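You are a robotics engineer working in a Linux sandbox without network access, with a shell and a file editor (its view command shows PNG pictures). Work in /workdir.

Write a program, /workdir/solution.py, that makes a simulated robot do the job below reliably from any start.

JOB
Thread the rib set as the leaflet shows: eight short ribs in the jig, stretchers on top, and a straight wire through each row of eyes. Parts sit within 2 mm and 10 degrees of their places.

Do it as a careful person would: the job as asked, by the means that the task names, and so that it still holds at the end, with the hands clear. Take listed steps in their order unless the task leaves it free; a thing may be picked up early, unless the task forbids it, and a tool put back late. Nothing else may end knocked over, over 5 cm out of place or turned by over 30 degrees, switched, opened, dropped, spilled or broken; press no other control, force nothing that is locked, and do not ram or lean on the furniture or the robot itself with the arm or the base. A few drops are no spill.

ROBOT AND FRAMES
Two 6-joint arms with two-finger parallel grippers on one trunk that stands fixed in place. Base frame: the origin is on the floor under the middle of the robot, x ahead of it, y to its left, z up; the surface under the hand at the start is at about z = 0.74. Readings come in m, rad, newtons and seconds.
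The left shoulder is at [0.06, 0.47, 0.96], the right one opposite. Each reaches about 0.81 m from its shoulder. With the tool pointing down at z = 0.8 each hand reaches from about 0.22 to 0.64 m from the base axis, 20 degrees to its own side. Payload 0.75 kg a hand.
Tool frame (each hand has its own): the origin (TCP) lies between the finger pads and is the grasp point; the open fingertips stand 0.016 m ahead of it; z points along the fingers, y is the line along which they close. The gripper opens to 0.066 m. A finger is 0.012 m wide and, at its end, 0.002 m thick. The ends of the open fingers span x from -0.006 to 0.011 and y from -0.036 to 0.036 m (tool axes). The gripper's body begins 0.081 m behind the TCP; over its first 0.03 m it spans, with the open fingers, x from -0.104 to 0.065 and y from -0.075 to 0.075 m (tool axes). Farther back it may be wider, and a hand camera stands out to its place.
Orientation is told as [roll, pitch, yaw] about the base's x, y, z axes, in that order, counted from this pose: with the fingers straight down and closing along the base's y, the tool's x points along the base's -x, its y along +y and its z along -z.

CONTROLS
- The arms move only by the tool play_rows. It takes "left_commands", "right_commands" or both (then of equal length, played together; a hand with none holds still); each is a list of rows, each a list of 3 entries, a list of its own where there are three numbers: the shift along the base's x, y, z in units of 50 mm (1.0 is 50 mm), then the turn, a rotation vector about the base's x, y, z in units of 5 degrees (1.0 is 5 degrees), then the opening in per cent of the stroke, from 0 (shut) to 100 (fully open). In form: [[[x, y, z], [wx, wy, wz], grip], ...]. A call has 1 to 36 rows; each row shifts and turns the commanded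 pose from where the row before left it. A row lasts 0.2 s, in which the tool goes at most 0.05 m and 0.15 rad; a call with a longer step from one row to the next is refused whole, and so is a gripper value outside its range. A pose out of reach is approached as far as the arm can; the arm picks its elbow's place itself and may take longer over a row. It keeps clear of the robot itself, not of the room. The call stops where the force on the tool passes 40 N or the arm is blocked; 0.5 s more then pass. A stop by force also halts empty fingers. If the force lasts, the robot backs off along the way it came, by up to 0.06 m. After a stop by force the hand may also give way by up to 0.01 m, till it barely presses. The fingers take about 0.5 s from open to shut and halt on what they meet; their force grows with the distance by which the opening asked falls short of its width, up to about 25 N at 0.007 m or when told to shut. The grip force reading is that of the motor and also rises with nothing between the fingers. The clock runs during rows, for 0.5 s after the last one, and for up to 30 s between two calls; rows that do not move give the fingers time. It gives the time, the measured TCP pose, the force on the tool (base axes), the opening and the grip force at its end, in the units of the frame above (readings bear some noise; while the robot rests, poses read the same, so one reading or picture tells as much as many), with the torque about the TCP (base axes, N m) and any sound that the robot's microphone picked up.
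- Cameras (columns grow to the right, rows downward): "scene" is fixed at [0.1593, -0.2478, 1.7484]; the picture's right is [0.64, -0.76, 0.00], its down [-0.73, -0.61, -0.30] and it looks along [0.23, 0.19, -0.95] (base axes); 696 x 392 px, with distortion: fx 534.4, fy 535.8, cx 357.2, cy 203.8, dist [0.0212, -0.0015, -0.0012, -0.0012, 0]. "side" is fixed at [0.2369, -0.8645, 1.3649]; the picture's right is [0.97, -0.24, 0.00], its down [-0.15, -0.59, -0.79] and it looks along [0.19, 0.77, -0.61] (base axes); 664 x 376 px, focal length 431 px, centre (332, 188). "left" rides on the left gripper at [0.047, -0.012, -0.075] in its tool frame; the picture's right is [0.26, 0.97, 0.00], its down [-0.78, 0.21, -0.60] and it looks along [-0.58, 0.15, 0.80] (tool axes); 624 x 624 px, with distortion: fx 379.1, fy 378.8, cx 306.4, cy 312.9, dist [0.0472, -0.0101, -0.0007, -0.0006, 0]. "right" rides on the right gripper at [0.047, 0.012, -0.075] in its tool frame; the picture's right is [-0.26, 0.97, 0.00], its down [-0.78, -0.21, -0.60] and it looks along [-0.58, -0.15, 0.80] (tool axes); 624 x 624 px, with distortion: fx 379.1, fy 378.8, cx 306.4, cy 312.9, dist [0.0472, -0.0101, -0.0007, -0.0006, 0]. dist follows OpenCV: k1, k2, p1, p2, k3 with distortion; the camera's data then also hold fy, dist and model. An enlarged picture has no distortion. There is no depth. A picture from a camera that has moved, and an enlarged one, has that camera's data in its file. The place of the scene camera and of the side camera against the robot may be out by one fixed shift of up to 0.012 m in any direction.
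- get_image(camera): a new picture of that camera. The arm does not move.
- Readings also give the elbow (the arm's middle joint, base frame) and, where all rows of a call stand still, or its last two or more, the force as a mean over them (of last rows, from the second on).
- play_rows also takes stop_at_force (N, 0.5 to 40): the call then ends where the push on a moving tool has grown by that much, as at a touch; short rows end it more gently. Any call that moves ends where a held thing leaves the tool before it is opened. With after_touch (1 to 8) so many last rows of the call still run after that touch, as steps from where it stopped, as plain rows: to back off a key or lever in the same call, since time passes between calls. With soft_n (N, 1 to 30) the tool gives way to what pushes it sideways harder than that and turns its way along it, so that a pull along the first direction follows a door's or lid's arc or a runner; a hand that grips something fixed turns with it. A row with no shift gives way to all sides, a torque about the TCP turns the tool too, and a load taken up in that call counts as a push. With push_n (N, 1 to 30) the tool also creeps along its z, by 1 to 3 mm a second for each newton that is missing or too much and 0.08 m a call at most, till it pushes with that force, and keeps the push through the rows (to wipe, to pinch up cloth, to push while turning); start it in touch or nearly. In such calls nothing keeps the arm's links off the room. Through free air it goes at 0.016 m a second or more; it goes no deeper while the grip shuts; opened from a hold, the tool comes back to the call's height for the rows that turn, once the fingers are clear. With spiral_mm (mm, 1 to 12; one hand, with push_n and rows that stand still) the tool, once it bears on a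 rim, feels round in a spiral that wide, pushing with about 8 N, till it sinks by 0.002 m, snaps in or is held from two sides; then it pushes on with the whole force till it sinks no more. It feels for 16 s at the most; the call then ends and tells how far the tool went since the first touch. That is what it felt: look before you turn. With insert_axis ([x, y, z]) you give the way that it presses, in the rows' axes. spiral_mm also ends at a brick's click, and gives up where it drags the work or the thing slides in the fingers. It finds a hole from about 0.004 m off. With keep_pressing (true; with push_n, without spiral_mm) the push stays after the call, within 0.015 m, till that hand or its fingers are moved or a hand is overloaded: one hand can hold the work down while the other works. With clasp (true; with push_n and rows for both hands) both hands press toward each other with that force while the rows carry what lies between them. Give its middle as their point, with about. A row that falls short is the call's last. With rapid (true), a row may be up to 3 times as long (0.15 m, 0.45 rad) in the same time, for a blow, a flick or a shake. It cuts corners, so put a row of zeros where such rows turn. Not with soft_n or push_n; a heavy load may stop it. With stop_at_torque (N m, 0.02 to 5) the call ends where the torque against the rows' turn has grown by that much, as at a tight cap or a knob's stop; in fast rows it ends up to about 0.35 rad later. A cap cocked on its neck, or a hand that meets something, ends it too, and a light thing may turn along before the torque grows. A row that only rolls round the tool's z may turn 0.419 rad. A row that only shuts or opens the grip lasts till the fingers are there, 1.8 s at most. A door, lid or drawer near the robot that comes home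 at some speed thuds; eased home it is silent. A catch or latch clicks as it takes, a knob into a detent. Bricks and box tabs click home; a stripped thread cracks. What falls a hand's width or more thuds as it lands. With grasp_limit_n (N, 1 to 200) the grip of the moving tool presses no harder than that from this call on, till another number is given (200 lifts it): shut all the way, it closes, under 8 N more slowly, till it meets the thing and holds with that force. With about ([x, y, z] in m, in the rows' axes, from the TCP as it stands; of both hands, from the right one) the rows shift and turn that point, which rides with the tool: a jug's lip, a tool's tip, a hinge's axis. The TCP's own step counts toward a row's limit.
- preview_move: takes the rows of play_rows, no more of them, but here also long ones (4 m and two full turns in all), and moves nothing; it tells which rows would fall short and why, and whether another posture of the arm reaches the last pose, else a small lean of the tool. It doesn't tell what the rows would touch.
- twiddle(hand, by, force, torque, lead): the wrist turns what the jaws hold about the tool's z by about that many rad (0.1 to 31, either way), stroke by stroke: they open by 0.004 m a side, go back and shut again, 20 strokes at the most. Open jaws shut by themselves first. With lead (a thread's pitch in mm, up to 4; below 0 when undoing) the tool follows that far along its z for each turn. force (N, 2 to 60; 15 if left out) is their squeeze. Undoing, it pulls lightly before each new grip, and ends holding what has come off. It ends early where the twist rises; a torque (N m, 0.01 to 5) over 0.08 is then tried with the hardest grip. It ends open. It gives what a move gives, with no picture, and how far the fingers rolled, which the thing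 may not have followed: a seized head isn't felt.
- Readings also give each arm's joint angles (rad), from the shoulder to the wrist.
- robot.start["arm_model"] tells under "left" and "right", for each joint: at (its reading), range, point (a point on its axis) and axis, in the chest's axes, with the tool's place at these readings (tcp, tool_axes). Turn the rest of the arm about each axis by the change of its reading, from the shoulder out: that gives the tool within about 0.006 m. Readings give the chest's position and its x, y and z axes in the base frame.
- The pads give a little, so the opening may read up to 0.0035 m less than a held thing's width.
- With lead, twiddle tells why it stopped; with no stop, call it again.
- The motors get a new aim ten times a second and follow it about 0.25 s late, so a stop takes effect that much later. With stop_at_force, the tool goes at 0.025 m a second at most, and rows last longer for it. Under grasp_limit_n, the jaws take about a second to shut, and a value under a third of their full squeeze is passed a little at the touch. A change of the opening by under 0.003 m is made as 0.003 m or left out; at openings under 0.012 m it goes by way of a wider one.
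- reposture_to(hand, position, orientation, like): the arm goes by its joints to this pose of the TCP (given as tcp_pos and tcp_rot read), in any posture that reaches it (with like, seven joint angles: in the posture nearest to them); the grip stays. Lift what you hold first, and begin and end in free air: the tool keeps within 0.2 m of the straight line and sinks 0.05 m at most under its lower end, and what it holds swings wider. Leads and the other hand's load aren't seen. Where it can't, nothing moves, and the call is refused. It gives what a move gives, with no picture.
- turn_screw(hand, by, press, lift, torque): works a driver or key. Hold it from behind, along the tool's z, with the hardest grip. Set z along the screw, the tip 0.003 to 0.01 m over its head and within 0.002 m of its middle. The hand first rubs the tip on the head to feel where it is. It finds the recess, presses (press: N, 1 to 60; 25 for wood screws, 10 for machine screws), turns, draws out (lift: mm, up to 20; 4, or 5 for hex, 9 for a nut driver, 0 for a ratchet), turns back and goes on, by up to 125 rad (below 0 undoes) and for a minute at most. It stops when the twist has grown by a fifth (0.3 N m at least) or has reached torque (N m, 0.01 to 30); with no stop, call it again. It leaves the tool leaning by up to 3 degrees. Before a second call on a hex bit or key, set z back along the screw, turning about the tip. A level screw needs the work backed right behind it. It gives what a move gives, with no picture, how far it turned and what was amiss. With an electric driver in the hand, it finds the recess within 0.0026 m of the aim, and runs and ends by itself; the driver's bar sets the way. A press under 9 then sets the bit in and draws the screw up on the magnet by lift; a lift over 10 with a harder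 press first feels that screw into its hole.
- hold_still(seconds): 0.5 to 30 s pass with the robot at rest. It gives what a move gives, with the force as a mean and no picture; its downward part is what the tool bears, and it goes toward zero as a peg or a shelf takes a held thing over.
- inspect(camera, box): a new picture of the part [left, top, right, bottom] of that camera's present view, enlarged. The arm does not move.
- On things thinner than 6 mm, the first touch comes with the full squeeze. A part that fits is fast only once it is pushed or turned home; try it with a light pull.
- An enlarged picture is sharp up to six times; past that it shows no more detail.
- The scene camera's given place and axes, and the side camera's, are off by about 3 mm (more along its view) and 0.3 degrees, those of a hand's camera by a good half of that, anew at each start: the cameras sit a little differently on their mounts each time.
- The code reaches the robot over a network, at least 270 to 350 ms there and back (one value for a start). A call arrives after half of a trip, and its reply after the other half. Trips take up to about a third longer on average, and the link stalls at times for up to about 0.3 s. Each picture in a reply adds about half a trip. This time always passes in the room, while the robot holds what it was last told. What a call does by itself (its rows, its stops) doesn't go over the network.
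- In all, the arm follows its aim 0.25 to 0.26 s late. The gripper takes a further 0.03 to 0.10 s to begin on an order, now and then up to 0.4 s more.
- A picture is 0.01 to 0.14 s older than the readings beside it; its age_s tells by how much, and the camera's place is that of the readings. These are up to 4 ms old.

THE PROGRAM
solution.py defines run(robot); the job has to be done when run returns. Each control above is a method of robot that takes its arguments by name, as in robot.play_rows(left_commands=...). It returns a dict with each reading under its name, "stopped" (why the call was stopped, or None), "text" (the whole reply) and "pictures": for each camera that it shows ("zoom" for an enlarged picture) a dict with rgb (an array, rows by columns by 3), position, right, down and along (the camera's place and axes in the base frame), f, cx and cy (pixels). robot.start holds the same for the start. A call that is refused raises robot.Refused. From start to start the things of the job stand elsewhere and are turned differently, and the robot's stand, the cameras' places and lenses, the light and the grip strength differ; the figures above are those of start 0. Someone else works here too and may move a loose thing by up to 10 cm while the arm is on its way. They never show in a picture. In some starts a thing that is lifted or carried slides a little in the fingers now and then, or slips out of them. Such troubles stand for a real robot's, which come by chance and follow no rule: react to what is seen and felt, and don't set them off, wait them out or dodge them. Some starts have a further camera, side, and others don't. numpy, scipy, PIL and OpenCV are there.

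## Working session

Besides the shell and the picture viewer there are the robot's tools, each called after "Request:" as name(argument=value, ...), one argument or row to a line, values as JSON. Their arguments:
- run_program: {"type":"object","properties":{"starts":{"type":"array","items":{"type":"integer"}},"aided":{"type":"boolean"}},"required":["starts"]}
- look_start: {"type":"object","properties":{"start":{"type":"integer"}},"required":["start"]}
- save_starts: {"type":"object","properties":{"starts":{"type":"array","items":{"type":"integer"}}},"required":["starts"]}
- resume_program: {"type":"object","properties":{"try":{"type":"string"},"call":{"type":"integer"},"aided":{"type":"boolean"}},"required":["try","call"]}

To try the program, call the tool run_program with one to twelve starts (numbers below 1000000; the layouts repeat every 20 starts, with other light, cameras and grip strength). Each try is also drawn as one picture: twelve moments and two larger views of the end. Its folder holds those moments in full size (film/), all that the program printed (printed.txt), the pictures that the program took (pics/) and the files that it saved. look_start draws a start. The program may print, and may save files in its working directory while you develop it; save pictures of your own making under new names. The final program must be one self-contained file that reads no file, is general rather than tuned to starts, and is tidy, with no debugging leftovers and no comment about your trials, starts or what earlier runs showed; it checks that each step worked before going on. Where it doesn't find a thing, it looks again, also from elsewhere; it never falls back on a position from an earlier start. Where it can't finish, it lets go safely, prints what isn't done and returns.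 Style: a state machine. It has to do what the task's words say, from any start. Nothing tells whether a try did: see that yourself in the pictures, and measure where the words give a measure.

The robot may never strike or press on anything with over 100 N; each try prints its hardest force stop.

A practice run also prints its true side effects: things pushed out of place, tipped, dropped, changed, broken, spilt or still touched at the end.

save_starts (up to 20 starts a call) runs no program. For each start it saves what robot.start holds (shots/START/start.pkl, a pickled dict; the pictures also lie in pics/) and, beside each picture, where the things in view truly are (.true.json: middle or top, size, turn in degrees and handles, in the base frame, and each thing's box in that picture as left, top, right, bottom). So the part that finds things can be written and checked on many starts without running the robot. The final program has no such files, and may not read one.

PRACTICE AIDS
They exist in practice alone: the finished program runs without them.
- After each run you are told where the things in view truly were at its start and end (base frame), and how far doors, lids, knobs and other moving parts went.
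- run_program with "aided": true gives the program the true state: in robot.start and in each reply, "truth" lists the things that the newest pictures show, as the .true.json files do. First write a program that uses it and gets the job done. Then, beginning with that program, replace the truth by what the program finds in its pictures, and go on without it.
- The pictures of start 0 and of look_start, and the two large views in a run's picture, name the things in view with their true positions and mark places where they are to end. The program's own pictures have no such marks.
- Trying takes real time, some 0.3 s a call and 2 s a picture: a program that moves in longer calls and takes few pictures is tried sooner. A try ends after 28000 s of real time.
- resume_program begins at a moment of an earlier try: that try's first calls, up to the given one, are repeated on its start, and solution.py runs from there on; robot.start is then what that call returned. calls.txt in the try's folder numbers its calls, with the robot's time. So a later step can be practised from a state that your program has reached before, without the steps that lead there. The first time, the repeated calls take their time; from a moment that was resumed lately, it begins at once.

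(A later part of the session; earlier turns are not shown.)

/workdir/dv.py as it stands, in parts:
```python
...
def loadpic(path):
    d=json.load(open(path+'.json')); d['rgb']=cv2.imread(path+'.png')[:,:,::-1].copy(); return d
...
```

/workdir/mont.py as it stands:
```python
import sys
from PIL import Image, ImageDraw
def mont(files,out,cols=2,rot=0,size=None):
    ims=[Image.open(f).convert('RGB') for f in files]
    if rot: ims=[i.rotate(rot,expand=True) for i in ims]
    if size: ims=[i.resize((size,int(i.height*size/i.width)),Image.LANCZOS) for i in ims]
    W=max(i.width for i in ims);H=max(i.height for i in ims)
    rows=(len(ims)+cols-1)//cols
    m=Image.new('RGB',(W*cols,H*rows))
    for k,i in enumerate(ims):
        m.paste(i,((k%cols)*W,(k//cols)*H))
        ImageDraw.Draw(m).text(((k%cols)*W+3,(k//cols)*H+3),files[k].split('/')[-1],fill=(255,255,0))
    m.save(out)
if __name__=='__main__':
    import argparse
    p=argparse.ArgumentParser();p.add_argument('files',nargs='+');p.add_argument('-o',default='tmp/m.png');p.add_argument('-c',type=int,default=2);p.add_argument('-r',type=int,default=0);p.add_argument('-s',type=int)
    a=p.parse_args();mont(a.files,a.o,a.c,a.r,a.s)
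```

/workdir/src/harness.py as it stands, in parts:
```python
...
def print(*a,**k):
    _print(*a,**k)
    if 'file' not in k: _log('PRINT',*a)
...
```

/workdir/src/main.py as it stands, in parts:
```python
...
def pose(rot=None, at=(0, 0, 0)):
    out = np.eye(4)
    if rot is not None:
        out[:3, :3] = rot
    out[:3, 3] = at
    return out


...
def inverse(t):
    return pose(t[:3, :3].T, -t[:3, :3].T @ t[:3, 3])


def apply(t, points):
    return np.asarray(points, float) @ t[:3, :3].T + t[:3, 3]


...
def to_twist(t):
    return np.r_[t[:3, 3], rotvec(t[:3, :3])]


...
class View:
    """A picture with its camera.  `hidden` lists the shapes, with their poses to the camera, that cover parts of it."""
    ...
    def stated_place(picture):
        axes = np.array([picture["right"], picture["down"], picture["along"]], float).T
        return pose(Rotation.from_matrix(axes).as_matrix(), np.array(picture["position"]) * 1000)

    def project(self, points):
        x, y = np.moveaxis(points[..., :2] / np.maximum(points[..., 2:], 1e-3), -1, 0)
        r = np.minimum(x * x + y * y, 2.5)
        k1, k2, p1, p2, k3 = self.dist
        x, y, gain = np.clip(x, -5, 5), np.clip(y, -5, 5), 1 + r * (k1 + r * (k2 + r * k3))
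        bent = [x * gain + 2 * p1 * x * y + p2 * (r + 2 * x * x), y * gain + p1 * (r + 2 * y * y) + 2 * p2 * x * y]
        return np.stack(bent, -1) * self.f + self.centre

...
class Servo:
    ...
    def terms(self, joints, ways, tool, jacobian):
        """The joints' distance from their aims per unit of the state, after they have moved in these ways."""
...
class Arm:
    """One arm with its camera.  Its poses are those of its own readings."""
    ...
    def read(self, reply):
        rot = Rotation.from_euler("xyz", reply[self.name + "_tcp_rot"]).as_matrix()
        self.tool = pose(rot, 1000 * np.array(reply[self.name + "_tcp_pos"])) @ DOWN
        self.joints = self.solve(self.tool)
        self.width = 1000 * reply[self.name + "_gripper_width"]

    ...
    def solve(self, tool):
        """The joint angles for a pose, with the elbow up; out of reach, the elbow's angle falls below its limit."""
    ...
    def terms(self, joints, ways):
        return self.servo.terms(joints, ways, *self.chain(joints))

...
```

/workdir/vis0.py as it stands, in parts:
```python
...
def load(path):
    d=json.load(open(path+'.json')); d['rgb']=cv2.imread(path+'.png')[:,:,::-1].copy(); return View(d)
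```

View /workdir/tmp/m.png

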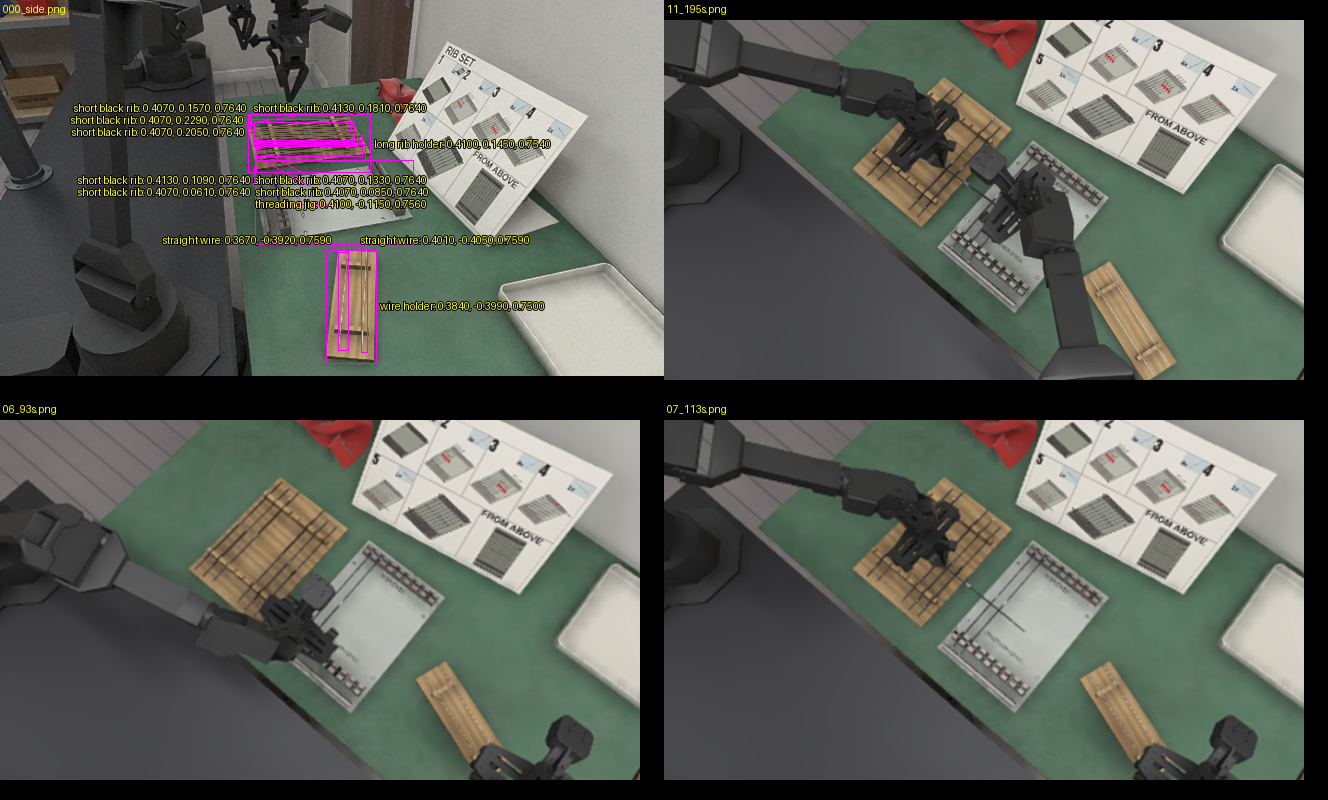

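```bash
cd /workdir; cat dv.py | head -40; cat > t6.py <<'E'
from dv import *
import json
def line(v,p):
    im=v.rgb
    return im
out=[]
for n in (0,3):
  for cam in ('scene','side'):
    try: p=loadpic(f'shots/{n}/pics/000_{cam}')
    except Exception as e: print(e); continue
    v=View(p); im=np.clip(255*(v.rgb/255.)**.55,0,255).astype(np.uint8)
    im=cv2.resize(im,None,fx=1.5,fy=1.5,interpolation=cv2.INTER_CUBIC)
    for (x,z),c in (((200,740),(255,0,0)),((180,833),(0,255,0)),((160,833),(0,0,255))):
        pts=np.array([(x,y,z) for y in range(-600,600,40)],float)
        for u,w in v.project(apply(inverse(v.place),pts)): cv2.circle(im,(int(u*1.5),int(w*1.5)),2,c,-1)
    cv2.imwrite(f'tmp/p_{n}_{cam}.png',im[:,:,::-1]); out.append(f'tmp/p_{n}_{cam}.png')
print(out)
E
python3 t6.py; python3 mont.py tmp/p_0_scene.png tmp/p_0_side.png -c 1 -o tmp/m.png
```

```text
import sys;sys.path.insert(0,'/workdir/src')
import main
from main import *
import pickle,json,time,glob,os
np.set_printoptions(precision=2,suppress=True,linewidth=190)
def loadpic(path):
    d=json.load(open(path+'.json')); d['rgb']=cv2.imread(path+'.png')[:,:,::-1].copy(); return d
def overlay(view,fits,k=1):
    im=cv2.resize(view.rgb,None,fx=k,fy=k,interpolation=cv2.INTER_CUBIC);im=np.clip(255*(im/255.)**.7,0,255).astype(np.uint8)
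    for f in fits:
        if not f.count: continue
        n=0
        for part,frame in f.found:
            w=f.weights[n:n+len(part)];n+=len(part)
            if part.view is not view: continue
            for (u,v),ww in zip(view.project(apply(frame@f.pose,part.points)),w): cv2.circle(im,(int((u+.5)*k*16-8),int((v+.5)*k*16-8)),18,(0,255,0) if ww>.3 else (255,0,0),-1,cv2.LINE_AA,4)
    return im
def save(name,ims,cols=2):
    h=max(i.shape[0] for i in ims);w=max(i.shape[1] for i in ims);rows=-(-len(ims)//cols)
    m=np.zeros((rows*h,cols*w,3),np.uint8)
    for k,i in enumerate(ims): m[k//cols*h:k//cols*h+i.shape[0],k%cols*w:k%cols*w+i.shape[1]]=i
    cv2.imwrite(name,m[:,:,::-1])
FITS=[]
_init=Fit.__init__
def init(self,*a,**k): _init(self,*a,**k);FITS.append(self)
Fit.__init__=init
['tmp/p_0_scene.png', 'tmp/p_0_side.png', 'tmp/p_3_scene.png', 'tmp/p_3_side.png']
```

View /workdir/tmp/m.png

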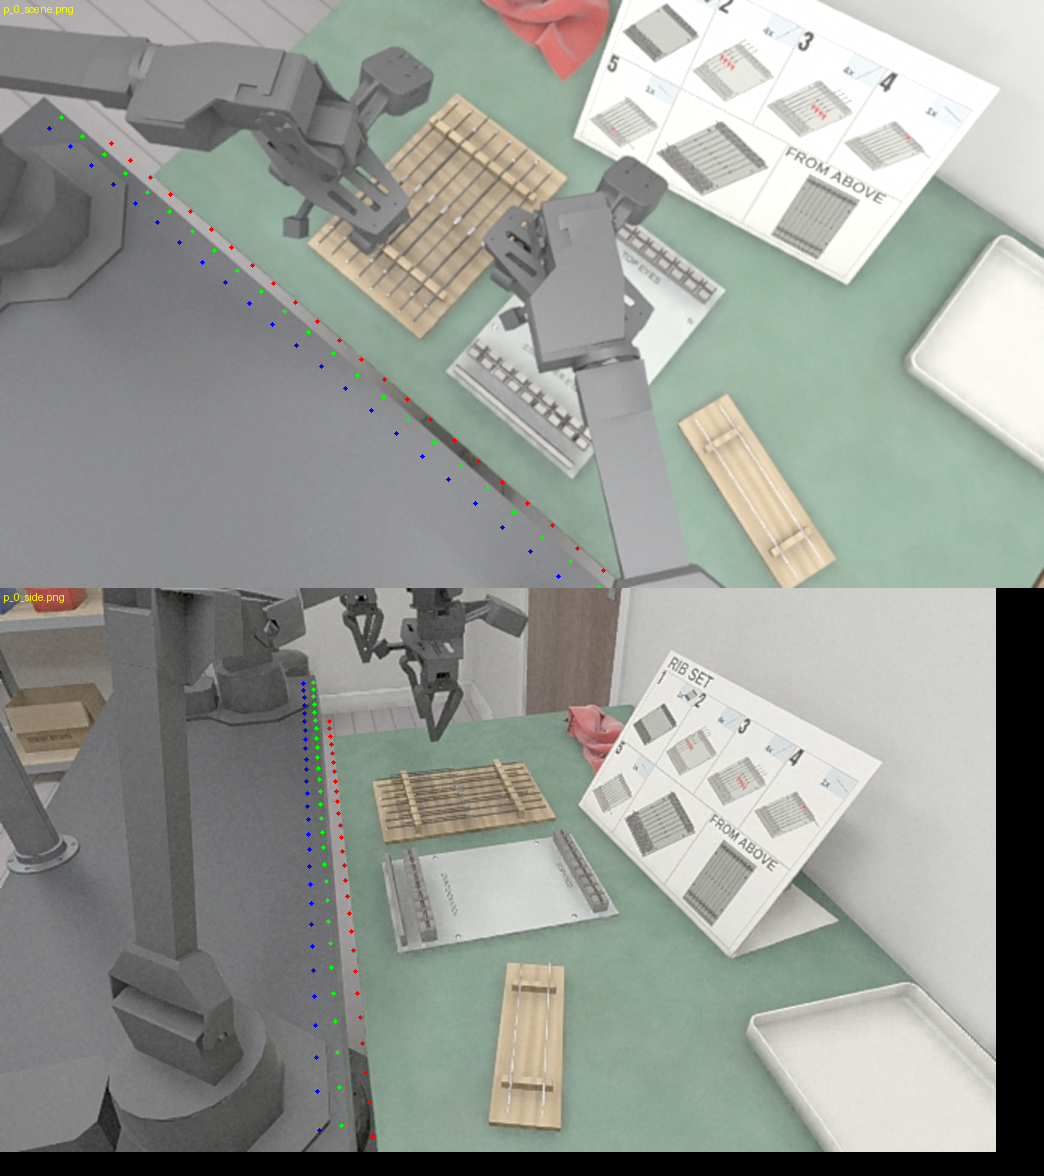

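```bash
cd /workdir/runs; grep -E "STATE (take|fin)|load in|sight.*FAIL" 005_start2/log.txt | cut -c1-150; grep -A5 "STATE check_rib" 005_start2/log.txt | grep -E "fit 98" | cut -c1-140; grep -A7 "STATE check_rib" 005_start2/log.txt | grep -E "part" | cut -c1-140; tail -14 005_start2/log.txt | cut -c1-170
```

```text
   0    0.0   sight jig FAILED
   0    0.0   sight wire holder FAILED
   0    0.0   sight rib holder FAILED
   3   10.3 STATE take_rib slot 0 [('l', np.float64(-68.0), np.float64(-20.0))] real 14
  18   40.8   load in jig [-120.44   76.07   45.21  129.55   78.67   45.58] roll 0.4
  26   52.4   load in jig [-112.88   76.94   23.22  137.11   74.39   24.31] roll 1.0
  30   58.4 STATE take_rib slot 1 [('l', np.float64(-68.0), np.float64(-15.0))] real 89
  47   94.0   load in jig [-113.39   56.05   44.09  136.6    57.28   45.7 ] roll 0.3
  55  105.7   load in jig [-114.68   55.54   23.09  135.32   55.06   23.55] roll -0.1
  59  111.6 STATE take_rib slot 2 [('l', np.float64(-66.0), np.float64(5.0))] real 164
  74  137.5   load in jig [-114.04   34.86   43.21  135.95   35.6    42.43] roll 1.6
  81  147.9   load in jig [-115.42   33.63   21.21  134.58   33.51   19.74] roll 0.8
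  85  154.9 STATE take_rib slot 3 [('l', np.float64(-66.0), np.float64(5.0))] real 232
 103  184.2   load in jig [-114.51   12.12   43.23  135.48   14.27   42.91] roll 1.8
 111  196.0   load in jig [-116.22   11.15   21.29  133.77   10.07   19.59] roll 1.0
 115  202.8 STATE take_rib slot 4 [('l', np.float64(-66.0), np.float64(10.0))] real 311
 127  223.1   load in jig [-113.27  -10.5    46.74  136.73   -9.79   46.83] roll 1.1
 135  235.1   load in jig [-115.08  -10.32   20.39  134.91  -10.83   20.28] roll 0.4
 139  240.9 STATE take_rib slot 5 [('l', np.float64(-66.0), np.float64(10.0))] real 374
 149  256.4   sight rib holder FAILED
 155  267.4   load in jig [-116.43  -32.24   41.15  133.57  -31.34   39.66] roll 2.3
 160  275.1   load in jig [-115.24  -32.21   21.7   134.75  -32.25   19.05] roll 0.3
 164  281.1 STATE take_rib slot 6 [('l', np.float64(-65.0), np.float64(20.0))] real 438
 180  306.9   load in jig [-114.49  -54.7    44.32  135.51  -56.23   43.97] roll 1.5
 186  316.2   load in jig [-113.68  -54.41   21.58  136.32  -54.16   20.56] roll 0.7
 190  322.3 STATE take_rib slot 7 [('l', np.float64(-65.0), np.float64(35.0))] real 513
 205  347.9   load in jig [-116.79  -77.09   43.09  133.2   -78.27   41.03] roll 0.2
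 213  359.6   load in jig [-114.19  -77.11   23.24  135.8   -76.15   22.92] roll 0.4
 217  366.6 STATE finish slot 7 [('l', np.float64(-65.0), np.float64(35.0))] real 589
  30   58.4   fit 98 n 577 share 0.79 weak 0.65 [0.15 -0.44 0.29 |0.8 -3.3 -1.3] sd [0.02 0.04 0.07 |1.1 0.5 0.3]
  59  111.6   fit 98 n 672 share 0.83 weak 0.71 [0.09 -0.29 -0.50 |3.0 -1.6 -0.4] sd [0.02 0.03 0.05 |0.7 0.4 0.2]
  85  154.9   fit 98 n 447 share 0.86 weak 0.77 [-0.48 -0.12 -0.33 |0.6 -0.6 -0.2] sd [0.03 0.04 0.08 |0.9 0.5 0.3]
 115  202.8   fit 98 n 557 share 0.81 weak 0.66 [-0.06 -0.08 -0.28 |2.6 -1.2 -0.1] sd [0.02 0.03 0.05 |0.6 0.4 0.3]
 139  240.9   fit 98 n 525 share 0.84 weak 0.78 [-0.21 1.90 -0.11 |0.4 -1.4 -8.0] sd [0.02 0.03 0.05 |0.6 0.4 0.3]
 164  281.1   fit 98 n 456 share 0.85 weak 0.80 [0.16 -1.02 -0.32 |-4.8 -1.2 -4.0] sd [0.03 0.04 0.06 |0.6 0.4 0.3]
 190  322.3   fit 98 n 308 share 0.81 weak 0.75 [-0.10 -0.41 -0.86 |-3.7 0.7 -0.8] sd [0.06 0.04 0.09 |1.0 0.6 0.4]
 217  366.6   fit 98 n 178 share 0.78 weak 0.70 [0.28 0.03 0.68 |-1.0 -2.1 -0.8] sd [0.13 0.05 0.15 |1.4 0.8 0.6]
  30   58.4   part rib [-114.94   76.82   21.67  135.06   76.96   21.51] roll 6.7
  59  111.6   part rib [-114.16   55.36   20.92  135.84   55.43   20.13] roll 1.9
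  85  154.9   part rib [-114.08   33.45   21.14  135.92   33.45   20.24] roll 1.6
 115  202.8   part rib [-113.67   10.93   21.02  136.33   10.7    20.24] roll 2.0
 139  240.9   part rib [-114.82  -11.05   21.73  135.18  -10.88   21.25] roll 1.9
 164  281.1   part rib [-114.71  -33.17   21.65  135.29  -33.42   21.15] roll 1.8
 190  322.3   part rib [-114.83  -55.03   21.57  135.17  -55.1    21.36] roll 1.9
 217  366.6   part rib [-114.83  -77.09   21.65  135.17  -76.96   21.49] roll 2.3
 213  359.6   load in jig [-114.19  -77.11   23.24  135.8   -76.15   22.92] roll 0.4
 214  362.7   rows l 1 w 13.8 ff 0.0 F [-1.3, 0.9, 0.6] 
 215  364.4   rows l 4 w 13.8 ff 0.1 F [3.6, -7.6, -2.4] 
 215  364.4   move l at [447. -36. 787.] miss [0.86 0.38 0.50 |-2.7 2.9 3.3] q [-1.08  1.08  0.82  0.65  1.03 -1.34]
 215  364.4 STATE check_rib slot 7 [('l', np.float64(-65.0), np.float64(35.0))] real 584
 216  366.6   rows l 6 w 65.7 ff 0.1 F [3.1, -5.0, -1.3] 
 216  366.6   move l at [434. -37. 838.] miss [2.27 0.88 0.73 |-3.9 1.6 2.5] q [-1.1   0.97  0.87  0.62  1.09 -1.31]
 217  366.6   fit 98 n 178 share 0.78 weak 0.70 [0.28 0.03 0.68 |-1.0 -2.1 -0.8] sd [0.13 0.05 0.15 |1.4 0.8 0.6]
 217  366.6   sight jig ok
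 217  366.6   fit RIB n 75 share 0.89 weak 0.71 [0.17 -0.03 0.13 |39.3 0.7 0.5] sd [1.03 0.08 0.72 |12.3 9.9 1.3]
 217  366.6   part rib [-114.83  -77.09   21.65  135.17  -76.96   21.49] roll 2.3
 217  366.6 STATE choose slot 7 [('l', np.float64(-65.0), np.float64(35.0))] real 589
 217  366.6 STATE finish slot 7 [('l', np.float64(-65.0), np.float64(35.0))] real 589
 217  366.6 PRINT the left arm has no straight way to its goal
```

```bash
cd /workdir/runs; python3 ../mont.py $(ls 005_start2/pics/*.png | tail -2) -c 2 -o /workdir/tmp/m.png
```

```text
(no output)
```

View /workdir/tmp/m.png

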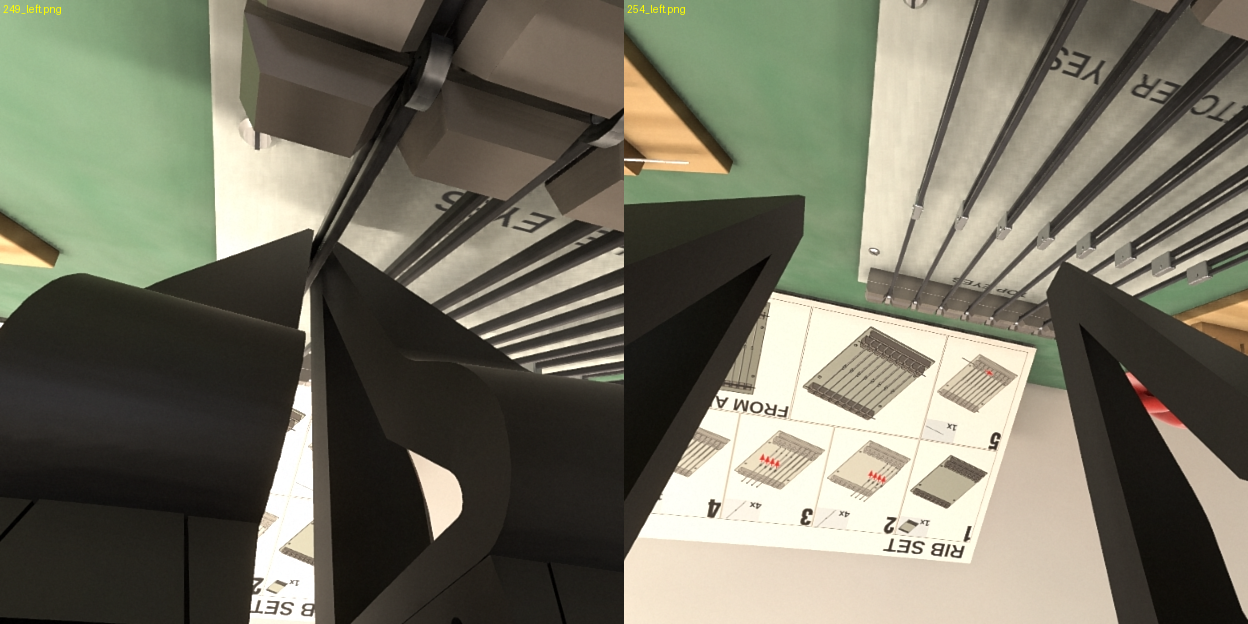

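```bash
cd /workdir/runs; awk '$1>=127 && $1<=150' 005_start2/log.txt | cut -c1-170; python3 - <<'E'
import json,glob
for n in range(20):
    for cam in ('scene',):
        t=json.load(open(f'/workdir/shots/{n}/pics/000_{cam}.true.json'))
        L=t if isinstance(t,list) else t.get('things',t)
        for x in L:
            if 'leaflet' in json.dumps(x): print(n,json.dumps(x)[:200])
E
```

```text
 127  223.1   fit RIB n 71 share 0.67 weak 0.38 [-0.17 0.45 -0.08 |23.5 1.8 1.4] sd [0.15 0.23 1.07 |9.7 9.6 2.4]
 127  223.1   fit 98 n 139 share 0.83 weak 0.51 [-0.05 0.15 -0.07 |2.1 1.1 -0.5] sd [0.07 0.08 0.21 |1.2 2.0 0.7]
 127  223.1   sight jig ok
 127  223.1   load in jig [-113.27  -10.5    46.74  136.73   -9.79   46.83] roll 1.1
 128  225.7   rows l 4 w 1.5 ff 32.9 F [1.4, -2.3, 1.0] 
 128  225.7   move l at [444.  28. 781.] miss [0.98 1.41 2.56 |-0.4 3.9 -2.4] q [-0.9   0.96  0.96  0.14  1.1  -0.95]
 129  227.2   rows l 3 w 1.5 ff 32.4 F [1.1, -0.3, -0.4] 
 129  227.2   move l at [445.  27. 783.] miss [-0.09 1.00 1.13 |-3.3 0.9 -1.4] q [-0.9   0.96  0.95  0.14  1.11 -0.95]
 130  228.5   rows l 2 w 1.5 ff 33.1 F [0.2, 1.2, -2.2] 
 130  228.5   move l at [444.  28. 783.] miss [0.67 1.69 0.79 |-5.9 1.9 0.6] q [-0.9   0.96  0.96  0.14  1.11 -0.95]
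 131  229.9   rows l 2 w 1.5 ff 33.2 F [-2.4, 4.2, 1.3] 
 131  229.9   move l at [445.  26. 783.] miss [-0.66 -0.31 0.85 |2.1 -5.1 0.7] q [-0.9   0.96  0.96  0.15  1.1  -0.95]
 132  231.3   rows l 2 w 1.5 ff 33.4 F [-0.6, 0.7, -1.2] 
 132  231.3   move l at [445.  26. 784.] miss [-0.63 -0.71 0.44 |4.4 -3.0 2.6] q [-0.9   0.96  0.96  0.14  1.1  -0.94]
 133  232.7   rows l 2 w 1.5 ff 32.9 F [1.7, -1.7, -0.7] 
 133  232.7   move l at [446.  26. 784.] miss [-0.87 -0.91 0.28 |3.4 -3.1 -3.3] q [-0.9   0.96  0.95  0.14  1.1  -0.95]
 134  235.1   rows l 8 w 1.5 ff 32.8 F [0.5, 1.2, 2.2] 
 134  235.1   move l at [445.  27. 770.] miss [-0.17 0.44 0.41 |-1.0 -3.1 0.8] q [-0.9   0.98  0.96  0.15  1.08 -0.95]
 135  235.1   fit RIB n 68 share 0.79 weak 0.65 [-0.42 -0.10 -0.74 |6.8 3.3 -1.8] sd [0.25 0.22 1.03 |8.9 9.5 2.1]
 135  235.1   fit 98 n 311 share 0.69 weak 0.43 [-0.04 -0.31 -0.11 |0.7 -1.6 -0.7] sd [0.04 0.08 0.15 |1.4 1.3 0.5]
 135  235.1   sight jig ok
 135  235.1   load in jig [-115.08  -10.32   20.39  134.91  -10.83   20.28] roll 0.4
 136  237.2   rows l 1 w 13.5 ff 0.1 F [-3.1, 3.8, 2.0] 
 137  238.9   rows l 4 w 13.5 ff 0.2 F [1.7, -1.6, -2.4] 
 137  238.9   move l at [442.  28. 780.] miss [1.27 0.52 2.11 |-5.3 2.0 3.9] q [-0.9   0.97  0.96  0.14  1.11 -0.95]
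 137  238.9 STATE check_rib slot 4 [('l', np.float64(-66.0), np.float64(10.0))] real 369
 138  240.9   rows l 6 w 65.7 ff 0.0 F [1.1, -0.9, -2.4] 
 138  240.9   move l at [434.  26. 840.] miss [1.72 0.69 1.36 |0.7 8.2 1.7] q [-0.92  0.87  0.93  0.14  1.24 -0.95]
 139  240.9   fit 98 n 525 share 0.84 weak 0.78 [-0.21 1.90 -0.11 |0.4 -1.4 -8.0] sd [0.02 0.03 0.05 |0.6 0.4 0.3]
 139  240.9   sight jig ok
 139  240.9   fit RIB n 110 share 0.82 weak 0.06 [0.18 0.03 0.06 |33.6 1.9 0.7] sd [0.84 0.08 0.84 |12.0 9.8 1.0]
 139  240.9   part rib [-114.82  -11.05   21.73  135.18  -10.88   21.25] roll 1.9
 139  240.9 STATE choose slot 4 [('l', np.float64(-66.0), np.float64(10.0))] real 374
 139  240.9 STATE take_rib slot 5 [('l', np.float64(-66.0), np.float64(10.0))] real 374
 140  244.9   rows l 11 w 65.7 ff 0.1 F [3.1, -2.6, -1.6] 
 140  244.9   move l at [434. 307. 827.] miss [0.03 -0.95 -0.26 |0.3 -1.0 -0.0] q [-0.45  0.33  1.98  0.13  0.68 -0.53]
 141  244.9   fit 53 n 220 share 0.83 weak 0.42 [0.24 0.25 0.28 |0.6 -1.4 -0.2] sd [0.07 0.08 0.12 |1.1 0.8 0.5]
 141  244.9   sight rib holder ok
 141  244.9   fit RIB n 119 share 0.80 weak 0.08 [0.09 0.06 -0.00 |16.3 0.2 -1.0] sd [0.58 0.06 0.37 |9.4 3.0 0.7]
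 141  244.9   part rib [-114.91   12.17   20.72  135.09   11.92   20.67] roll 0.9
 142  247.0   rows l 1 w 14.7 ff 0.0 F [4.2, -1.7, -1.4] 
 143  249.7   rows l 9 w 14.7 ff 0.1 F [-2.5, 1.7, 1.7] 
 143  249.7   move l at [443. 310. 771.] miss [0.64 1.26 1.46 |-1.5 7.8 -1.2] q [-0.44  0.49  1.95  0.17  0.56 -0.57]
 144  251.0   rows l 2 w 14.7 ff 0.2 F [2.7, -2.0, -2.0] 
 144  251.0   move l at [444. 308. 774.] miss [-1.17 -0.56 -1.20 |2.5 -2.2 -1.4] q [-0.44  0.48  1.96  0.17  0.56 -0.57]
 145  252.4   rows l 2 w 14.7 ff 0.0 F [-1.0, 0.4, 1.2] 
 145  252.4   move l at [442. 309. 771.] miss [1.24 0.75 1.45 |-2.7 3.8 -2.3] q [-0.44  0.48  1.96  0.18  0.56 -0.58]
 146  253.7   rows l 2 w 14.7 ff 0.1 F [-0.3, -0.9, -1.5] 
 146  253.7   move l at [444. 308. 774.] miss [-0.52 -0.17 -1.00 |0.8 -0.3 0.6] q [-0.44  0.48  1.96  0.17  0.56 -0.57]
 147  255.1   rows l 2 w 14.7 ff 0.1 F [0.4, -0.4, 2.6] 
 147  255.1   move l at [443. 310. 772.] miss [0.58 1.57 1.07 |-5.6 -3.3 3.5] q [-0.44  0.48  1.96  0.19  0.55 -0.58]
 148  256.4   rows l 2 w 14.7 ff 0.1 F [0.8, 0.4, -2.5] 
 148  256.4   move l at [444. 309. 774.] miss [-0.88 0.02 -0.73 |-0.6 -5.3 3.4] q [-0.44  0.48  1.96  0.18  0.56 -0.58]
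 149  256.4   fit 53 n 186 share 0.83 weak 0.29 [0.22 -0.01 -0.23 |-0.1 -1.5 0.0] sd [0.06 0.13 0.10 |1.9 0.7 0.9]
 149  256.4   sight rib holder FAILED
 149  256.4   fit RIB n 138 share 0.70 weak 0.55 [0.15 0.11 -0.10 |26.5 0.4 0.1] sd [0.50 0.06 0.30 |6.6 2.9 0.6]
 149  256.4   part rib [-114.76   12.27   20.67  135.24   12.05   20.51] roll 2.5
 150  258.4   rows l 2 w 14.7 ff 0.0 F [-2.6, 1.8, -0.1] 
 150  258.4   move l at [442. 310. 771.] miss [1.25 1.59 1.49 |-0.8 5.0 -1.8] q [-0.45  0.49  1.95  0.21  0.58 -0.61]
1 {"name": "rib set leaflet", "centre": [0.739, -0.079, 0.873], "size": [0.42, 0.193, 0.265], "yaw": -86.0, "tilt": 0, "foot_top_z": [0.74, 1.005], "box": [415, 15, 645, 250]}
6 {"name": "rib set leaflet", "centre": [0.78, -0.097, 0.873], "size": [0.42, 0.193, 0.265], "yaw": -92.0, "tilt": 0, "foot_top_z": [0.74, 1.005], "box": [415, -2, 624, 230]}
7 {"name": "rib set leaflet", "centre": [0.754, 0.002, 0.873], "size": [0.42, 0.193, 0.265], "yaw": -88.0, "tilt": 0, "foot_top_z": [0.74, 1.005], "box": [300, 38, 481, 148]}
9 {"name": "rib set leaflet", "centre": [0.749, -0.1, 0.873], "size": [0.42, 0.193, 0.265], "yaw": -87.0, "tilt": 0, "foot_top_z": [0.74, 1.005], "box": [449, 121, 584, 329]}
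13 {"name": "rib set leaflet", "centre": [0.731, -0.082, 0.873], "size": [0.42, 0.193, 0.265], "yaw": -96.0, "tilt": 0, "foot_top_z": [0.74, 1.005], "box": [450, 115, 560, 318]}
14 {"name": "rib set leaflet", "centre": [0.721, -0.167, 0.873], "size": [0.42, 0.193, 0.265], "yaw": -91.0, "tilt": 0, "foot_top_z": [0.74, 1.005], "box": [353, -2, 634, 181]}
16 {"name": "rib set leaflet", "centre": [0.737, 0.01, 0.873], "size": [0.42, 0.193, 0.265], "yaw": -85.0, "tilt": 0, "foot_top_z": [0.74, 1.005], "box": [362, -2, 632, 201]}
```

```bash
cd /workdir; cat plot.py | head -30; cat > t7.py <<'E'
from dv import *
import plot
class R: pass
def series(run,name):
    s,c=pickle.load(open(f'runs/{run}/calls.pkl','rb'))
    r=R(); r.start=s; arm=Arm(r,name); aim=arm.aim.copy(); out=[]
    q0=arm.joints; a0=arm.solve(aim)
    for n,(fn,k,rep) in enumerate(c,1):
        if fn!='play_rows' or name+'_commands' not in k: continue
        rows=k[name+'_commands']
        for mv,tw,g in rows:
            aim=pose(Rotation.from_rotvec(np.radians(np.array(tw)*5)).as_matrix()@aim[:3,:3],aim[:3,3]+50*np.array(mv))
        arm.read(rep); a=arm.solve(aim)
        out.append(dict(n=n,rows=len(rows),q0=q0,q=arm.joints,a0=a0,a=a,sag=arm.terms(arm.joints,np.zeros(6))[:,:5]@arm.servo.state[:5],w=arm.width,j=np.array(rep[name+'_joint angles'])))
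        q0=arm.joints;a0=a
    return out
if __name__=='__main__':
    S=series('005_start2','left')
    for d in S:
        if 120<d['n']<152 or 5<d['n']<28:
            print('%3d r%2d'%(d['n'],d['rows']),' | '.join('%6.1f %6.1f %5.1f'%(np.clip(1e3*(d['a']-d['a0'])[j],-999,999),np.clip(1e3*(d['q']-d['q0'])[j],-999,999),1e3*(d['a']-d['q']+d['sag'])[j]) for j in range(6)))
E
python3 t7.py
```

```text
import numpy as np, cv2
COL=[(200,0,0),(0,130,0),(0,0,220),(200,120,0),(150,0,150),(0,150,150)]
def panel(series,title='',W=600,H=260,dots=True):
    im=np.full((H,W,3),255,np.uint8)
    series=[(np.arange(len(s)),np.asarray(s,float)) if not isinstance(s,tuple) else (np.asarray(s[0],float),np.asarray(s[1],float)) for s in series]
    xs=np.concatenate([s[0] for s in series]);ys=np.concatenate([s[1] for s in series])
    x0,x1,y0,y1=np.nanmin(xs),np.nanmax(xs)+1e-9,np.nanmin(ys),np.nanmax(ys)+1e-9
    X=lambda x:(45+(x-x0)/(x1-x0)*(W-55)).astype(int);Y=lambda y:(H-20-(y-y0)/(y1-y0)*(H-40)).astype(int)
    def ticks(a,b):
        st=10**np.floor(np.log10((b-a)/3));st*= 5 if (b-a)/st>20 else 2 if (b-a)/st>9 else 1
        return np.arange(np.ceil(a/st)*st,b,st)
    for t in ticks(y0,y1): y=int(Y(np.array(t)));cv2.line(im,(45,y),(W,y),(225,)*3);cv2.putText(im,'%g'%round(t,6),(2,y+4),0,.38,(0,0,0))
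    for t in ticks(x0,x1): x=int(X(np.array(t)));cv2.line(im,(x,15),(x,H-20),(225,)*3);cv2.putText(im,'%g'%round(t,6),(x-8,H-5),0,.38,(0,0,0))
    for k,(x,y) in enumerate(series):
        p=np.c_[X(x),Y(y)].astype(np.int32);cv2.polylines(im,[p],False,COL[k%6],1,cv2.LINE_AA)
        if dots:
            for q in p: cv2.circle(im,tuple(map(int,q)),2,COL[k%6],-1)
    cv2.putText(im,title,(50,12),0,.45,(0,0,0));return im
  6 r 1    0.0    0.0   4.6 |    0.0    1.1   8.4 |    0.0    9.5  -4.7 |    0.0    4.0  -8.9 |    0.0  -14.5  15.1 |    0.0   -1.5  12.0
  7 r10   17.3   16.7   5.2 |  152.4  146.1  15.9 |  -94.4  -78.1 -21.5 |   -6.8   -9.1  -6.5 |  -78.3  -76.9  13.8 |    9.4   16.9   4.5
  8 r 2   -3.5   -0.8   2.5 |    3.6    7.5  12.1 |   -6.6  -13.8 -14.2 |   -7.7    2.1 -16.4 |    7.1   11.5   9.3 |   11.4   -3.9  19.8
 10 r 2    9.8    7.0   5.3 |  -25.3   -0.1 -13.1 |   24.0    5.9   3.9 |  -30.8  -49.0   2.0 |  -12.9   -5.6   2.0 |   26.6   49.0  -2.6
 11 r 2   -3.8    0.3   1.3 |   -3.3   -2.5 -13.9 |   -9.2    0.1  -5.4 |    3.6    0.7   4.9 |   -1.3   -9.4  10.2 |   -9.8   -3.6  -8.8
 12 r 2   -0.1    0.5   0.7 |   -0.5   -1.5 -12.9 |   -0.0   -0.6  -4.7 |    1.0    9.5  -3.6 |    5.9    3.0  13.1 |   -1.5  -10.5   0.2
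 13 r 2   -4.0    0.3  -3.6 |   12.9   -0.3   0.3 |    0.0    0.4  -5.1 |   -1.3   -2.2  -2.7 |    1.9    1.5  13.4 |   -0.8    0.2  -0.9
 14 r 1    0.0   -1.0  -2.6 |    0.0   -0.7   0.9 |    0.0    0.9  -6.0 |    0.0    0.7  -3.4 |    0.0   -0.1  13.6 |    0.0   -1.6   0.7
 15 r 4    3.5    0.1   0.8 |  -39.3  -23.4 -15.1 |   -9.0   -5.1  -9.7 |   -8.3   -6.3  -5.4 |   23.9   33.7   3.8 |   17.0    7.3  10.4
 16 r36 -391.3 -389.5  -1.0 |  331.7  305.4  14.9 | -695.7 -704.2  -2.1 | -342.6 -345.9  -0.3 |  999.0  999.0   2.2 | -999.0 -999.0   0.4
 17 r 2    0.0    0.0  -1.0 |   24.2   21.2  17.9 |    9.4   11.7  -4.5 |    0.0    1.4  -1.7 |  -32.7  -33.5   3.0 |    7.2    2.4   5.3
 19 r 4   14.6    8.4   5.2 |   35.9   42.4  11.7 |  -51.8  -45.8 -10.6 |    1.0   -0.3  -0.4 |    3.5    8.0  -1.6 |   19.9   25.0   0.2
 20 r 2   -9.7   -0.1  -4.5 |  -28.2   -0.8 -15.7 |   18.4    4.1   3.6 |   -0.6    0.0  -1.0 |   -3.4   -0.8  -4.2 |  -13.1   -8.7  -4.2
 21 r 2   -0.3   -1.6  -3.2 |   -3.7  -10.0  -9.5 |    1.8   17.6 -12.2 |   -0.4   -3.1   1.8 |   -2.2  -17.1  10.7 |   11.7    4.0   3.6
 22 r 2    9.7    0.6   5.9 |   28.8    2.5  16.8 |  -17.0   -9.2 -19.9 |    3.9    2.9   2.7 |    7.8    8.7   9.9 |   -4.9   -0.0  -1.4
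 23 r 2    0.2    0.4   5.7 |    1.1    1.8  16.1 |   -1.0   -3.2 -17.6 |   -3.2    0.1  -0.7 |   -2.9    1.5   5.4 |    0.0    0.1  -1.4
 24 r 2   -4.6   -0.2   1.3 |  -13.7    3.5  -1.0 |   17.0    3.0  -3.7 |   -0.2    1.3  -2.2 |   -3.3    0.8   1.3 |    0.0   -0.8  -0.7
 25 r 7    4.7    1.4   4.5 |   36.2   15.4  19.8 |  -14.6   -0.6 -17.7 |   -0.6   -3.4   0.7 |  -24.0  -26.6   3.9 |   10.1    6.6   2.8
 27 r 1    0.0   -0.0   4.5 |    0.0   -0.0  19.8 |    0.0    0.2 -17.9 |    0.0    1.6  -0.9 |    0.0   -7.6  11.6 |    0.0    0.0   2.8
121 r 2  -11.4   -1.2  -4.3 |  -28.3   -4.2 -16.8 |    7.2   -0.4  -5.1 |    3.9    3.3  -1.5 |   -5.6    0.3   0.8 |  -11.4   -5.6  -0.9
123 r 2  -10.0  -10.0  -4.3 |   32.4    7.5   8.2 |  -19.9  -11.6 -13.4 |   36.9   32.3   3.1 |   25.3   18.4   7.6 |  -35.5  -30.2  -6.3
124 r 1    0.0   -3.0  -1.2 |    0.0    0.7   7.5 |    0.0   -1.5 -11.9 |    0.0    9.8  -6.8 |    0.0    4.2   3.4 |    0.0  -12.0   5.7
125 r 4    2.5    0.0   1.3 |  -53.7  -31.1 -15.3 |   -3.3   -2.5 -12.4 |   -4.7   -6.6  -4.9 |   34.2   32.2   5.4 |   12.4    2.6  15.5
126 r17 -394.6 -391.8  -1.6 |  501.4  477.6  14.7 | -970.6 -979.6  -0.4 |  -53.8  -62.3   3.3 |  514.4  516.8   2.8 | -302.0 -280.4  -6.0
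128 r 4   10.7    3.3   5.8 |    1.1    2.2  13.5 |   40.4   48.0  -8.1 |  -13.5  -12.5   2.3 |  -56.8  -62.9   9.0 |    6.6   -0.9   1.5
129 r 3  -12.0   -0.8  -5.4 |  -13.5    1.5  -1.5 |  -14.8   -8.3 -14.6 |    4.7    4.2   2.8 |    6.2    7.4   7.8 |    0.1   -0.8   2.4
130 r 2   -0.4   -0.7  -5.2 |  -13.3   -2.7 -12.2 |    6.9    4.4 -12.2 |   -3.8    1.0  -2.0 |   -5.0    1.1   1.7 |    5.4    0.6   7.1
131 r 2    5.3   -0.5   0.7 |   26.8    1.3  13.4 |   -6.9   -2.4 -16.6 |   -0.6    1.1  -3.8 |   -0.7   -9.5  10.5 |   -5.2   -0.8   2.7
132 r 2    0.0    0.5   0.2 |  -13.4   -0.1   0.1 |   -0.8   -1.4 -16.1 |   -0.8   -3.6  -1.0 |    5.1    0.7  14.9 |    5.4    4.2   3.9
133 r 2    0.0   -0.2   0.4 |   -0.0    1.6  -1.5 |   -0.2   -3.9 -12.3 |    1.8    0.7   0.1 |    0.7    3.1  12.5 |  -11.4   -6.1  -1.4
134 r 8    0.3   -0.1   0.8 |   34.8   18.7  14.6 |   18.5   10.7  -4.7 |    3.5    5.0  -1.3 |  -29.0  -25.5   8.9 |    2.0   -2.2   2.8
136 r 1    0.0    0.5   0.3 |    0.0    3.6  11.0 |    0.0    1.1  -5.9 |    0.0   -6.5   5.2 |    0.0    4.0   4.9 |    0.0   -1.1   4.0
137 r 4    0.3   -1.3   1.9 |  -49.0  -21.1 -17.0 |  -11.9   -3.3 -14.3 |   -8.3    0.0  -3.1 |   32.8   29.9   7.7 |    7.1    5.6   5.4
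138 r 6  -25.4  -17.6  -5.9 |  -87.3  -91.3 -13.4 |  -36.4  -28.2 -22.2 |   16.5    4.0   9.3 |  133.8  130.8  10.7 |  -12.0    1.7  -8.3
140 r11  481.8  468.4   7.5 | -539.4 -545.4 -14.7 |  999.0  999.0   1.8 |  -30.3  -18.6  -1.8 | -568.3 -560.1   2.9 |  430.2  414.4   7.6
142 r 1    0.0    1.0   6.5 |    0.0   -0.7 -13.9 |    0.0    1.2   0.6 |    0.0   -0.6  -1.2 |    0.0   -0.8   3.7 |    0.0    3.4   4.2
143 r 9    6.1    9.0   3.6 |  177.2  157.5   7.0 |  -32.0  -23.3  -9.2 |   52.2   43.4   7.6 | -122.6 -116.7  -2.4 |  -51.8  -36.6 -11.1
144 r 2  -12.0   -3.3  -5.2 |  -29.6   -6.8 -15.9 |   15.5    0.3   6.0 |    1.8    2.8   6.6 |   -2.7   -3.8  -1.3 |   -1.5   -5.2  -7.4
145 r 2    5.3    0.0   0.1 |   27.4    5.4   6.2 |    1.0    3.7   3.2 |    1.3    4.5   3.3 |   -0.4   -1.2  -0.6 |   -0.5   -5.5  -2.4
146 r 2    0.0   -0.1   0.2 |  -27.4   -5.3 -16.0 |  -14.4   -2.7  -8.4 |   -4.3   -3.6   2.6 |    2.4    2.6  -0.8 |   11.6    6.5   2.7
147 r 2    0.0   -0.3   0.5 |   26.9    2.9   8.0 |   14.2    6.3  -0.6 |    4.3   16.1  -9.3 |   -2.4   -8.1   4.9 |  -11.3  -11.9   3.3
148 r 2    0.0   -0.6   1.1 |  -26.4   -3.0 -15.4 |  -14.4   -4.1 -10.8 |   -4.0   -7.8  -5.4 |    5.7    2.6   8.0 |   11.2    6.7   7.8
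150 r 2  -17.6   -8.1  -8.4 |   33.0   10.8   7.0 |  -11.4   -9.1 -13.2 |   43.7   31.3   6.9 |   22.3   23.1   6.9 |  -51.1  -35.1  -8.2
151 r 2   -0.7   -4.4  -4.7 |  -27.0   -2.7 -17.3 |   -1.2   -5.6  -8.7 |    0.9    6.2   1.6 |    0.3    6.8   0.5 |   -0.6   -5.8  -3.1
```

```bash
cd /workdir; cat > t8.py <<'E'
from dv import *
s,c=pickle.load(open('runs/005_start2/calls.pkl','rb'))
r=type('R',(),{})(); r.start=s; arm=Arm(r,'left')
np.set_printoptions(precision=1)
for n,(fn,k,rep) in enumerate(c,1):
    if not(3<n<30 or 120<n<126 or 140<n<150): continue
    if fn=='play_rows':
        arm.read(rep); j=np.array(rep['left_joint angles'])
        print(n,len(k.get('left_commands',[])),np.array(rep['left_tcp_pos'])*1e3,np.array(rep['left_tcp_rot'])*1e3,'J',j*1e3,'q',arm.joints*1e3)
    else:
        p=rep['pictures']['left']; t=View.stated_place(p); print(n,'   cam in tool',to_twist(inverse(arm.mount)@inverse(arm.tool)@t)*(1,1,1,1e3,1e3,1e3))
E
python3 t8.py
```

```text
4 18 [557.  333.  821.9] [   0.  349. 3138.] J [  309.   546.     0.  1651.  -178.   618. -2709.] q [-308.8  546.7 1649.9  178.2  618.5 2708.1]
5    cam in tool [ 0.6  1.4 -0.6 -0.6  0.   1.6]
6 1 [556.2 333.3 819.4] [   0.  353. 3135.] J [  309.   546.     0.  1660.  -182.   604. -2709.] q [-308.8  547.7 1659.4  182.1  604.  2706.6]
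7 10 [576.1 332.9 771.1] [  12.  356. 3135.] J [  293.   695.     0.  1581.  -176.   525. -2721.] q [-292.1  693.8 1581.3  173.1  527.1 2723.5]
8 2 [577.8 332.5 770.5] [   9.  352. 3137.] J [  293.   702.     0.  1567.  -175.   536. -2721.] q [-292.9  701.3 1567.4  175.2  538.6 2719.5]
9    cam in tool [ 0.5  1.3 -0.7  0.2  0.4  2.7]
10 2 [575.7 331.7 768.6] [  30.  342. 3136.] J [  286.   702.     0.  1573.  -127.   532. -2766.] q [-285.9  701.2 1573.4  126.1  533.1 2768.6]
11 2 [577.8 331.1 770.5] [  35.  353. 3140.] J [  286.   698.     0.  1573.  -126.   525. -2766.] q [-285.6  698.7 1573.5  126.8  523.7 2765. ]
12 2 [578.2 332.3 771.4] [   31.   354. -3140.] J [  286.   696.     0.  1573.  -138.   525. -2752.] q [-285.2  697.2 1572.8  136.2  526.7 2754.5]
13 2 [577.8 332.4 771.3] [   32.   352. -3138.] J [  286.   696.     0.  1574.  -136.   527. -2752.] q [-284.8  696.9 1573.3  134.   528.2 2754.7]
14 1 [577.5 332.  771.4] [   32.   352. -3138.] J [  286.   696.     0.  1574.  -136.   527. -2752.] q [-285.9  696.2 1574.2  134.8  528.  2753.1]
15 4 [577.4 332.2 783.2] [   30.   347. -3138.] J [  286.   672.     0.  1569.  -129.   560. -2761.] q [-285.7  672.8 1569.1  128.5  561.7 2760.4]
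16 36 [436.5 113.3 810.1] [  2. 354.   2.] J [ 675.  979.    0.  862.  218. 1583.  646.] q [-675.2  978.2  864.8 -217.4 1579.9 -648. ]
17 2 [436.6 113.6 794.5] [  4. 352.   7.] J [ 675. 1000.    0.  876.  218. 1546.  646.] q [-675.2  999.5  876.5 -216.  1546.4 -645.6]
18    cam in tool [-0.4 -0.6 -1.4  1.  -0.9 -0.1]
19 4 [442.6 114.3 783.6] [ -3. 356. -12.] J [ 667. 1040.    0.  833.  216. 1553.  620.] q [-666.8 1041.8  830.7 -216.3 1554.4 -620.6]
20 2 [441.9 114.8 783. ] [  2. 358.  -2.] J [ 667. 1040.    0.  834.  216. 1553.  628.] q [-666.9 1041.   834.9 -216.3 1553.6 -629.3]
21 2 [441.1 113.6 783.3] [ -7. 352.  -6.] J [ 668. 1031.    0.  850.  220. 1539.  625.] q [-668.5 1031.1  852.4 -219.5 1536.6 -625.4]
22 2 [442.  114.  784.5] [ -4. 352.  -7.] J [ 668. 1035.    0.  841.  216. 1548.  625.] q [-667.9 1033.6  843.2 -216.6 1545.2 -625.4]
23 2 [442.4 114.  784.4] [ -4. 352.  -7.] J [ 667. 1038.    0.  834.  216. 1552.  625.] q [-667.5 1035.3  840.  -216.4 1546.7 -625.3]
24 2 [441.2 115.1 781.9] [  2. 357.  -5.] J [ 667. 1038.    0.  843.  216. 1548.  625.] q [-667.7 1038.8  842.9 -215.2 1547.6 -626.1]
25 7 [443.3 113.6 772.7] [ -9. 349.  -7.] J [ 667. 1054.    0.  841.  218. 1522.  618.] q [-666.3 1054.2  842.3 -218.6 1520.9 -619.5]
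26    cam in tool [-0.2 -0.3 -1.5  0.1 -0.2  1.8]
27 1 [444.6 113.  772.2] [-12. 342.  -7.] J [ 667. 1056.    0.  841.  218. 1515.  618.] q [-666.3 1054.2  842.5 -217.  1513.3 -619.5]
28 4 [444.6 112.8 785.8] [ -7. 351.  -9.] J [ 667. 1044.    0.  819.  216. 1559.  625.] q [-666.3 1043.8  818.  -217.3 1558.1 -625.2]
29 6 [433.  115.5 839.7] [  2. 354.  -7.] J [ 677.  923.    0.  873.  216. 1628.  651.] q [-676.9  921.2  874.8 -215.7 1627.5 -651.2]
121 2 [442.8 285.2 772.2] [  22. -171.  -12.] J [ 496.  508.    0. 1909. -178.  593.  627.] q [-496.1  506.3 1909.9  178.   591.2 -627.3]
122    cam in tool [-0.4  0.5 -1.5  0.3 -0.3  1.1]
123 2 [443.3 284.8 771.7] [  45. -171.  -18.] J [ 506.  515.    0. 1897. -209.  613.  656.] q [-506.2  513.8 1898.3  210.2  609.5 -657.4]
124 1 [443.2 284.8 771.8] [  51. -172.  -17.] J [ 510.  515.    0. 1895. -220.  614.  667.] q [-509.2  514.5 1896.8  220.   613.8 -669.4]
125 4 [443.6 285.  784.8] [  51. -174.  -10.] J [ 510.  483.    0. 1894. -215.  646.  667.] q [-509.2  483.4 1894.4  213.5  646.  -666.8]
141    cam in tool [ 27.3  28.8 -33.1  10.8 -35.7 -27. ]
142 1 [433.4 307.8 826.7] [   5. -176.  -11.] J [ 449.  330.    0. 1977. -126.  684.  531.] q [-448.4  328.6 1978.1  125.3  681.1 -529.2]
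143 9 [442.8 309.9 771.2] [  23. -167.  -12.] J [ 440.  485.    0. 1955. -168.  562.  564.] q [-439.4  486.1 1954.8  168.7  564.4 -565.8]
144 2 [444.1 308.  774.1] [  19. -177.  -12.] J [ 443.  480.    0. 1955. -171.  560.  569.] q [-442.6  479.3 1955.1  171.5  560.6 -571. ]
145 2 [442.2 309.4 771.1] [  24. -171.  -11.] J [ 443.  485.    0. 1958. -176.  560.  578.] q [-442.6  484.7 1958.8  176.1  559.5 -576.5]
146 2 [443.5 308.4 773.8] [  21. -175.  -14.] J [ 443.  480.    0. 1955. -171.  564.  567.] q [-442.7  479.4 1956.1  172.5  562.1 -570. ]
147 2 [442.8 310.2 771.6] [  28. -178.  -17.] J [ 443.  483.    0. 1962. -187.  553.  579.] q [-443.   482.3 1962.4  188.6  554.  -581.9]
148 2 [443.9 308.6 773.6] [  23. -180.  -17.] J [ 443.  478.    0. 1958. -178.  559.  572.] q [-443.6  479.3 1958.3  180.8  556.6 -575.2]
149    cam in tool [-0.5  0.4 -1.8  0.8 -1.3 -0. ]
```

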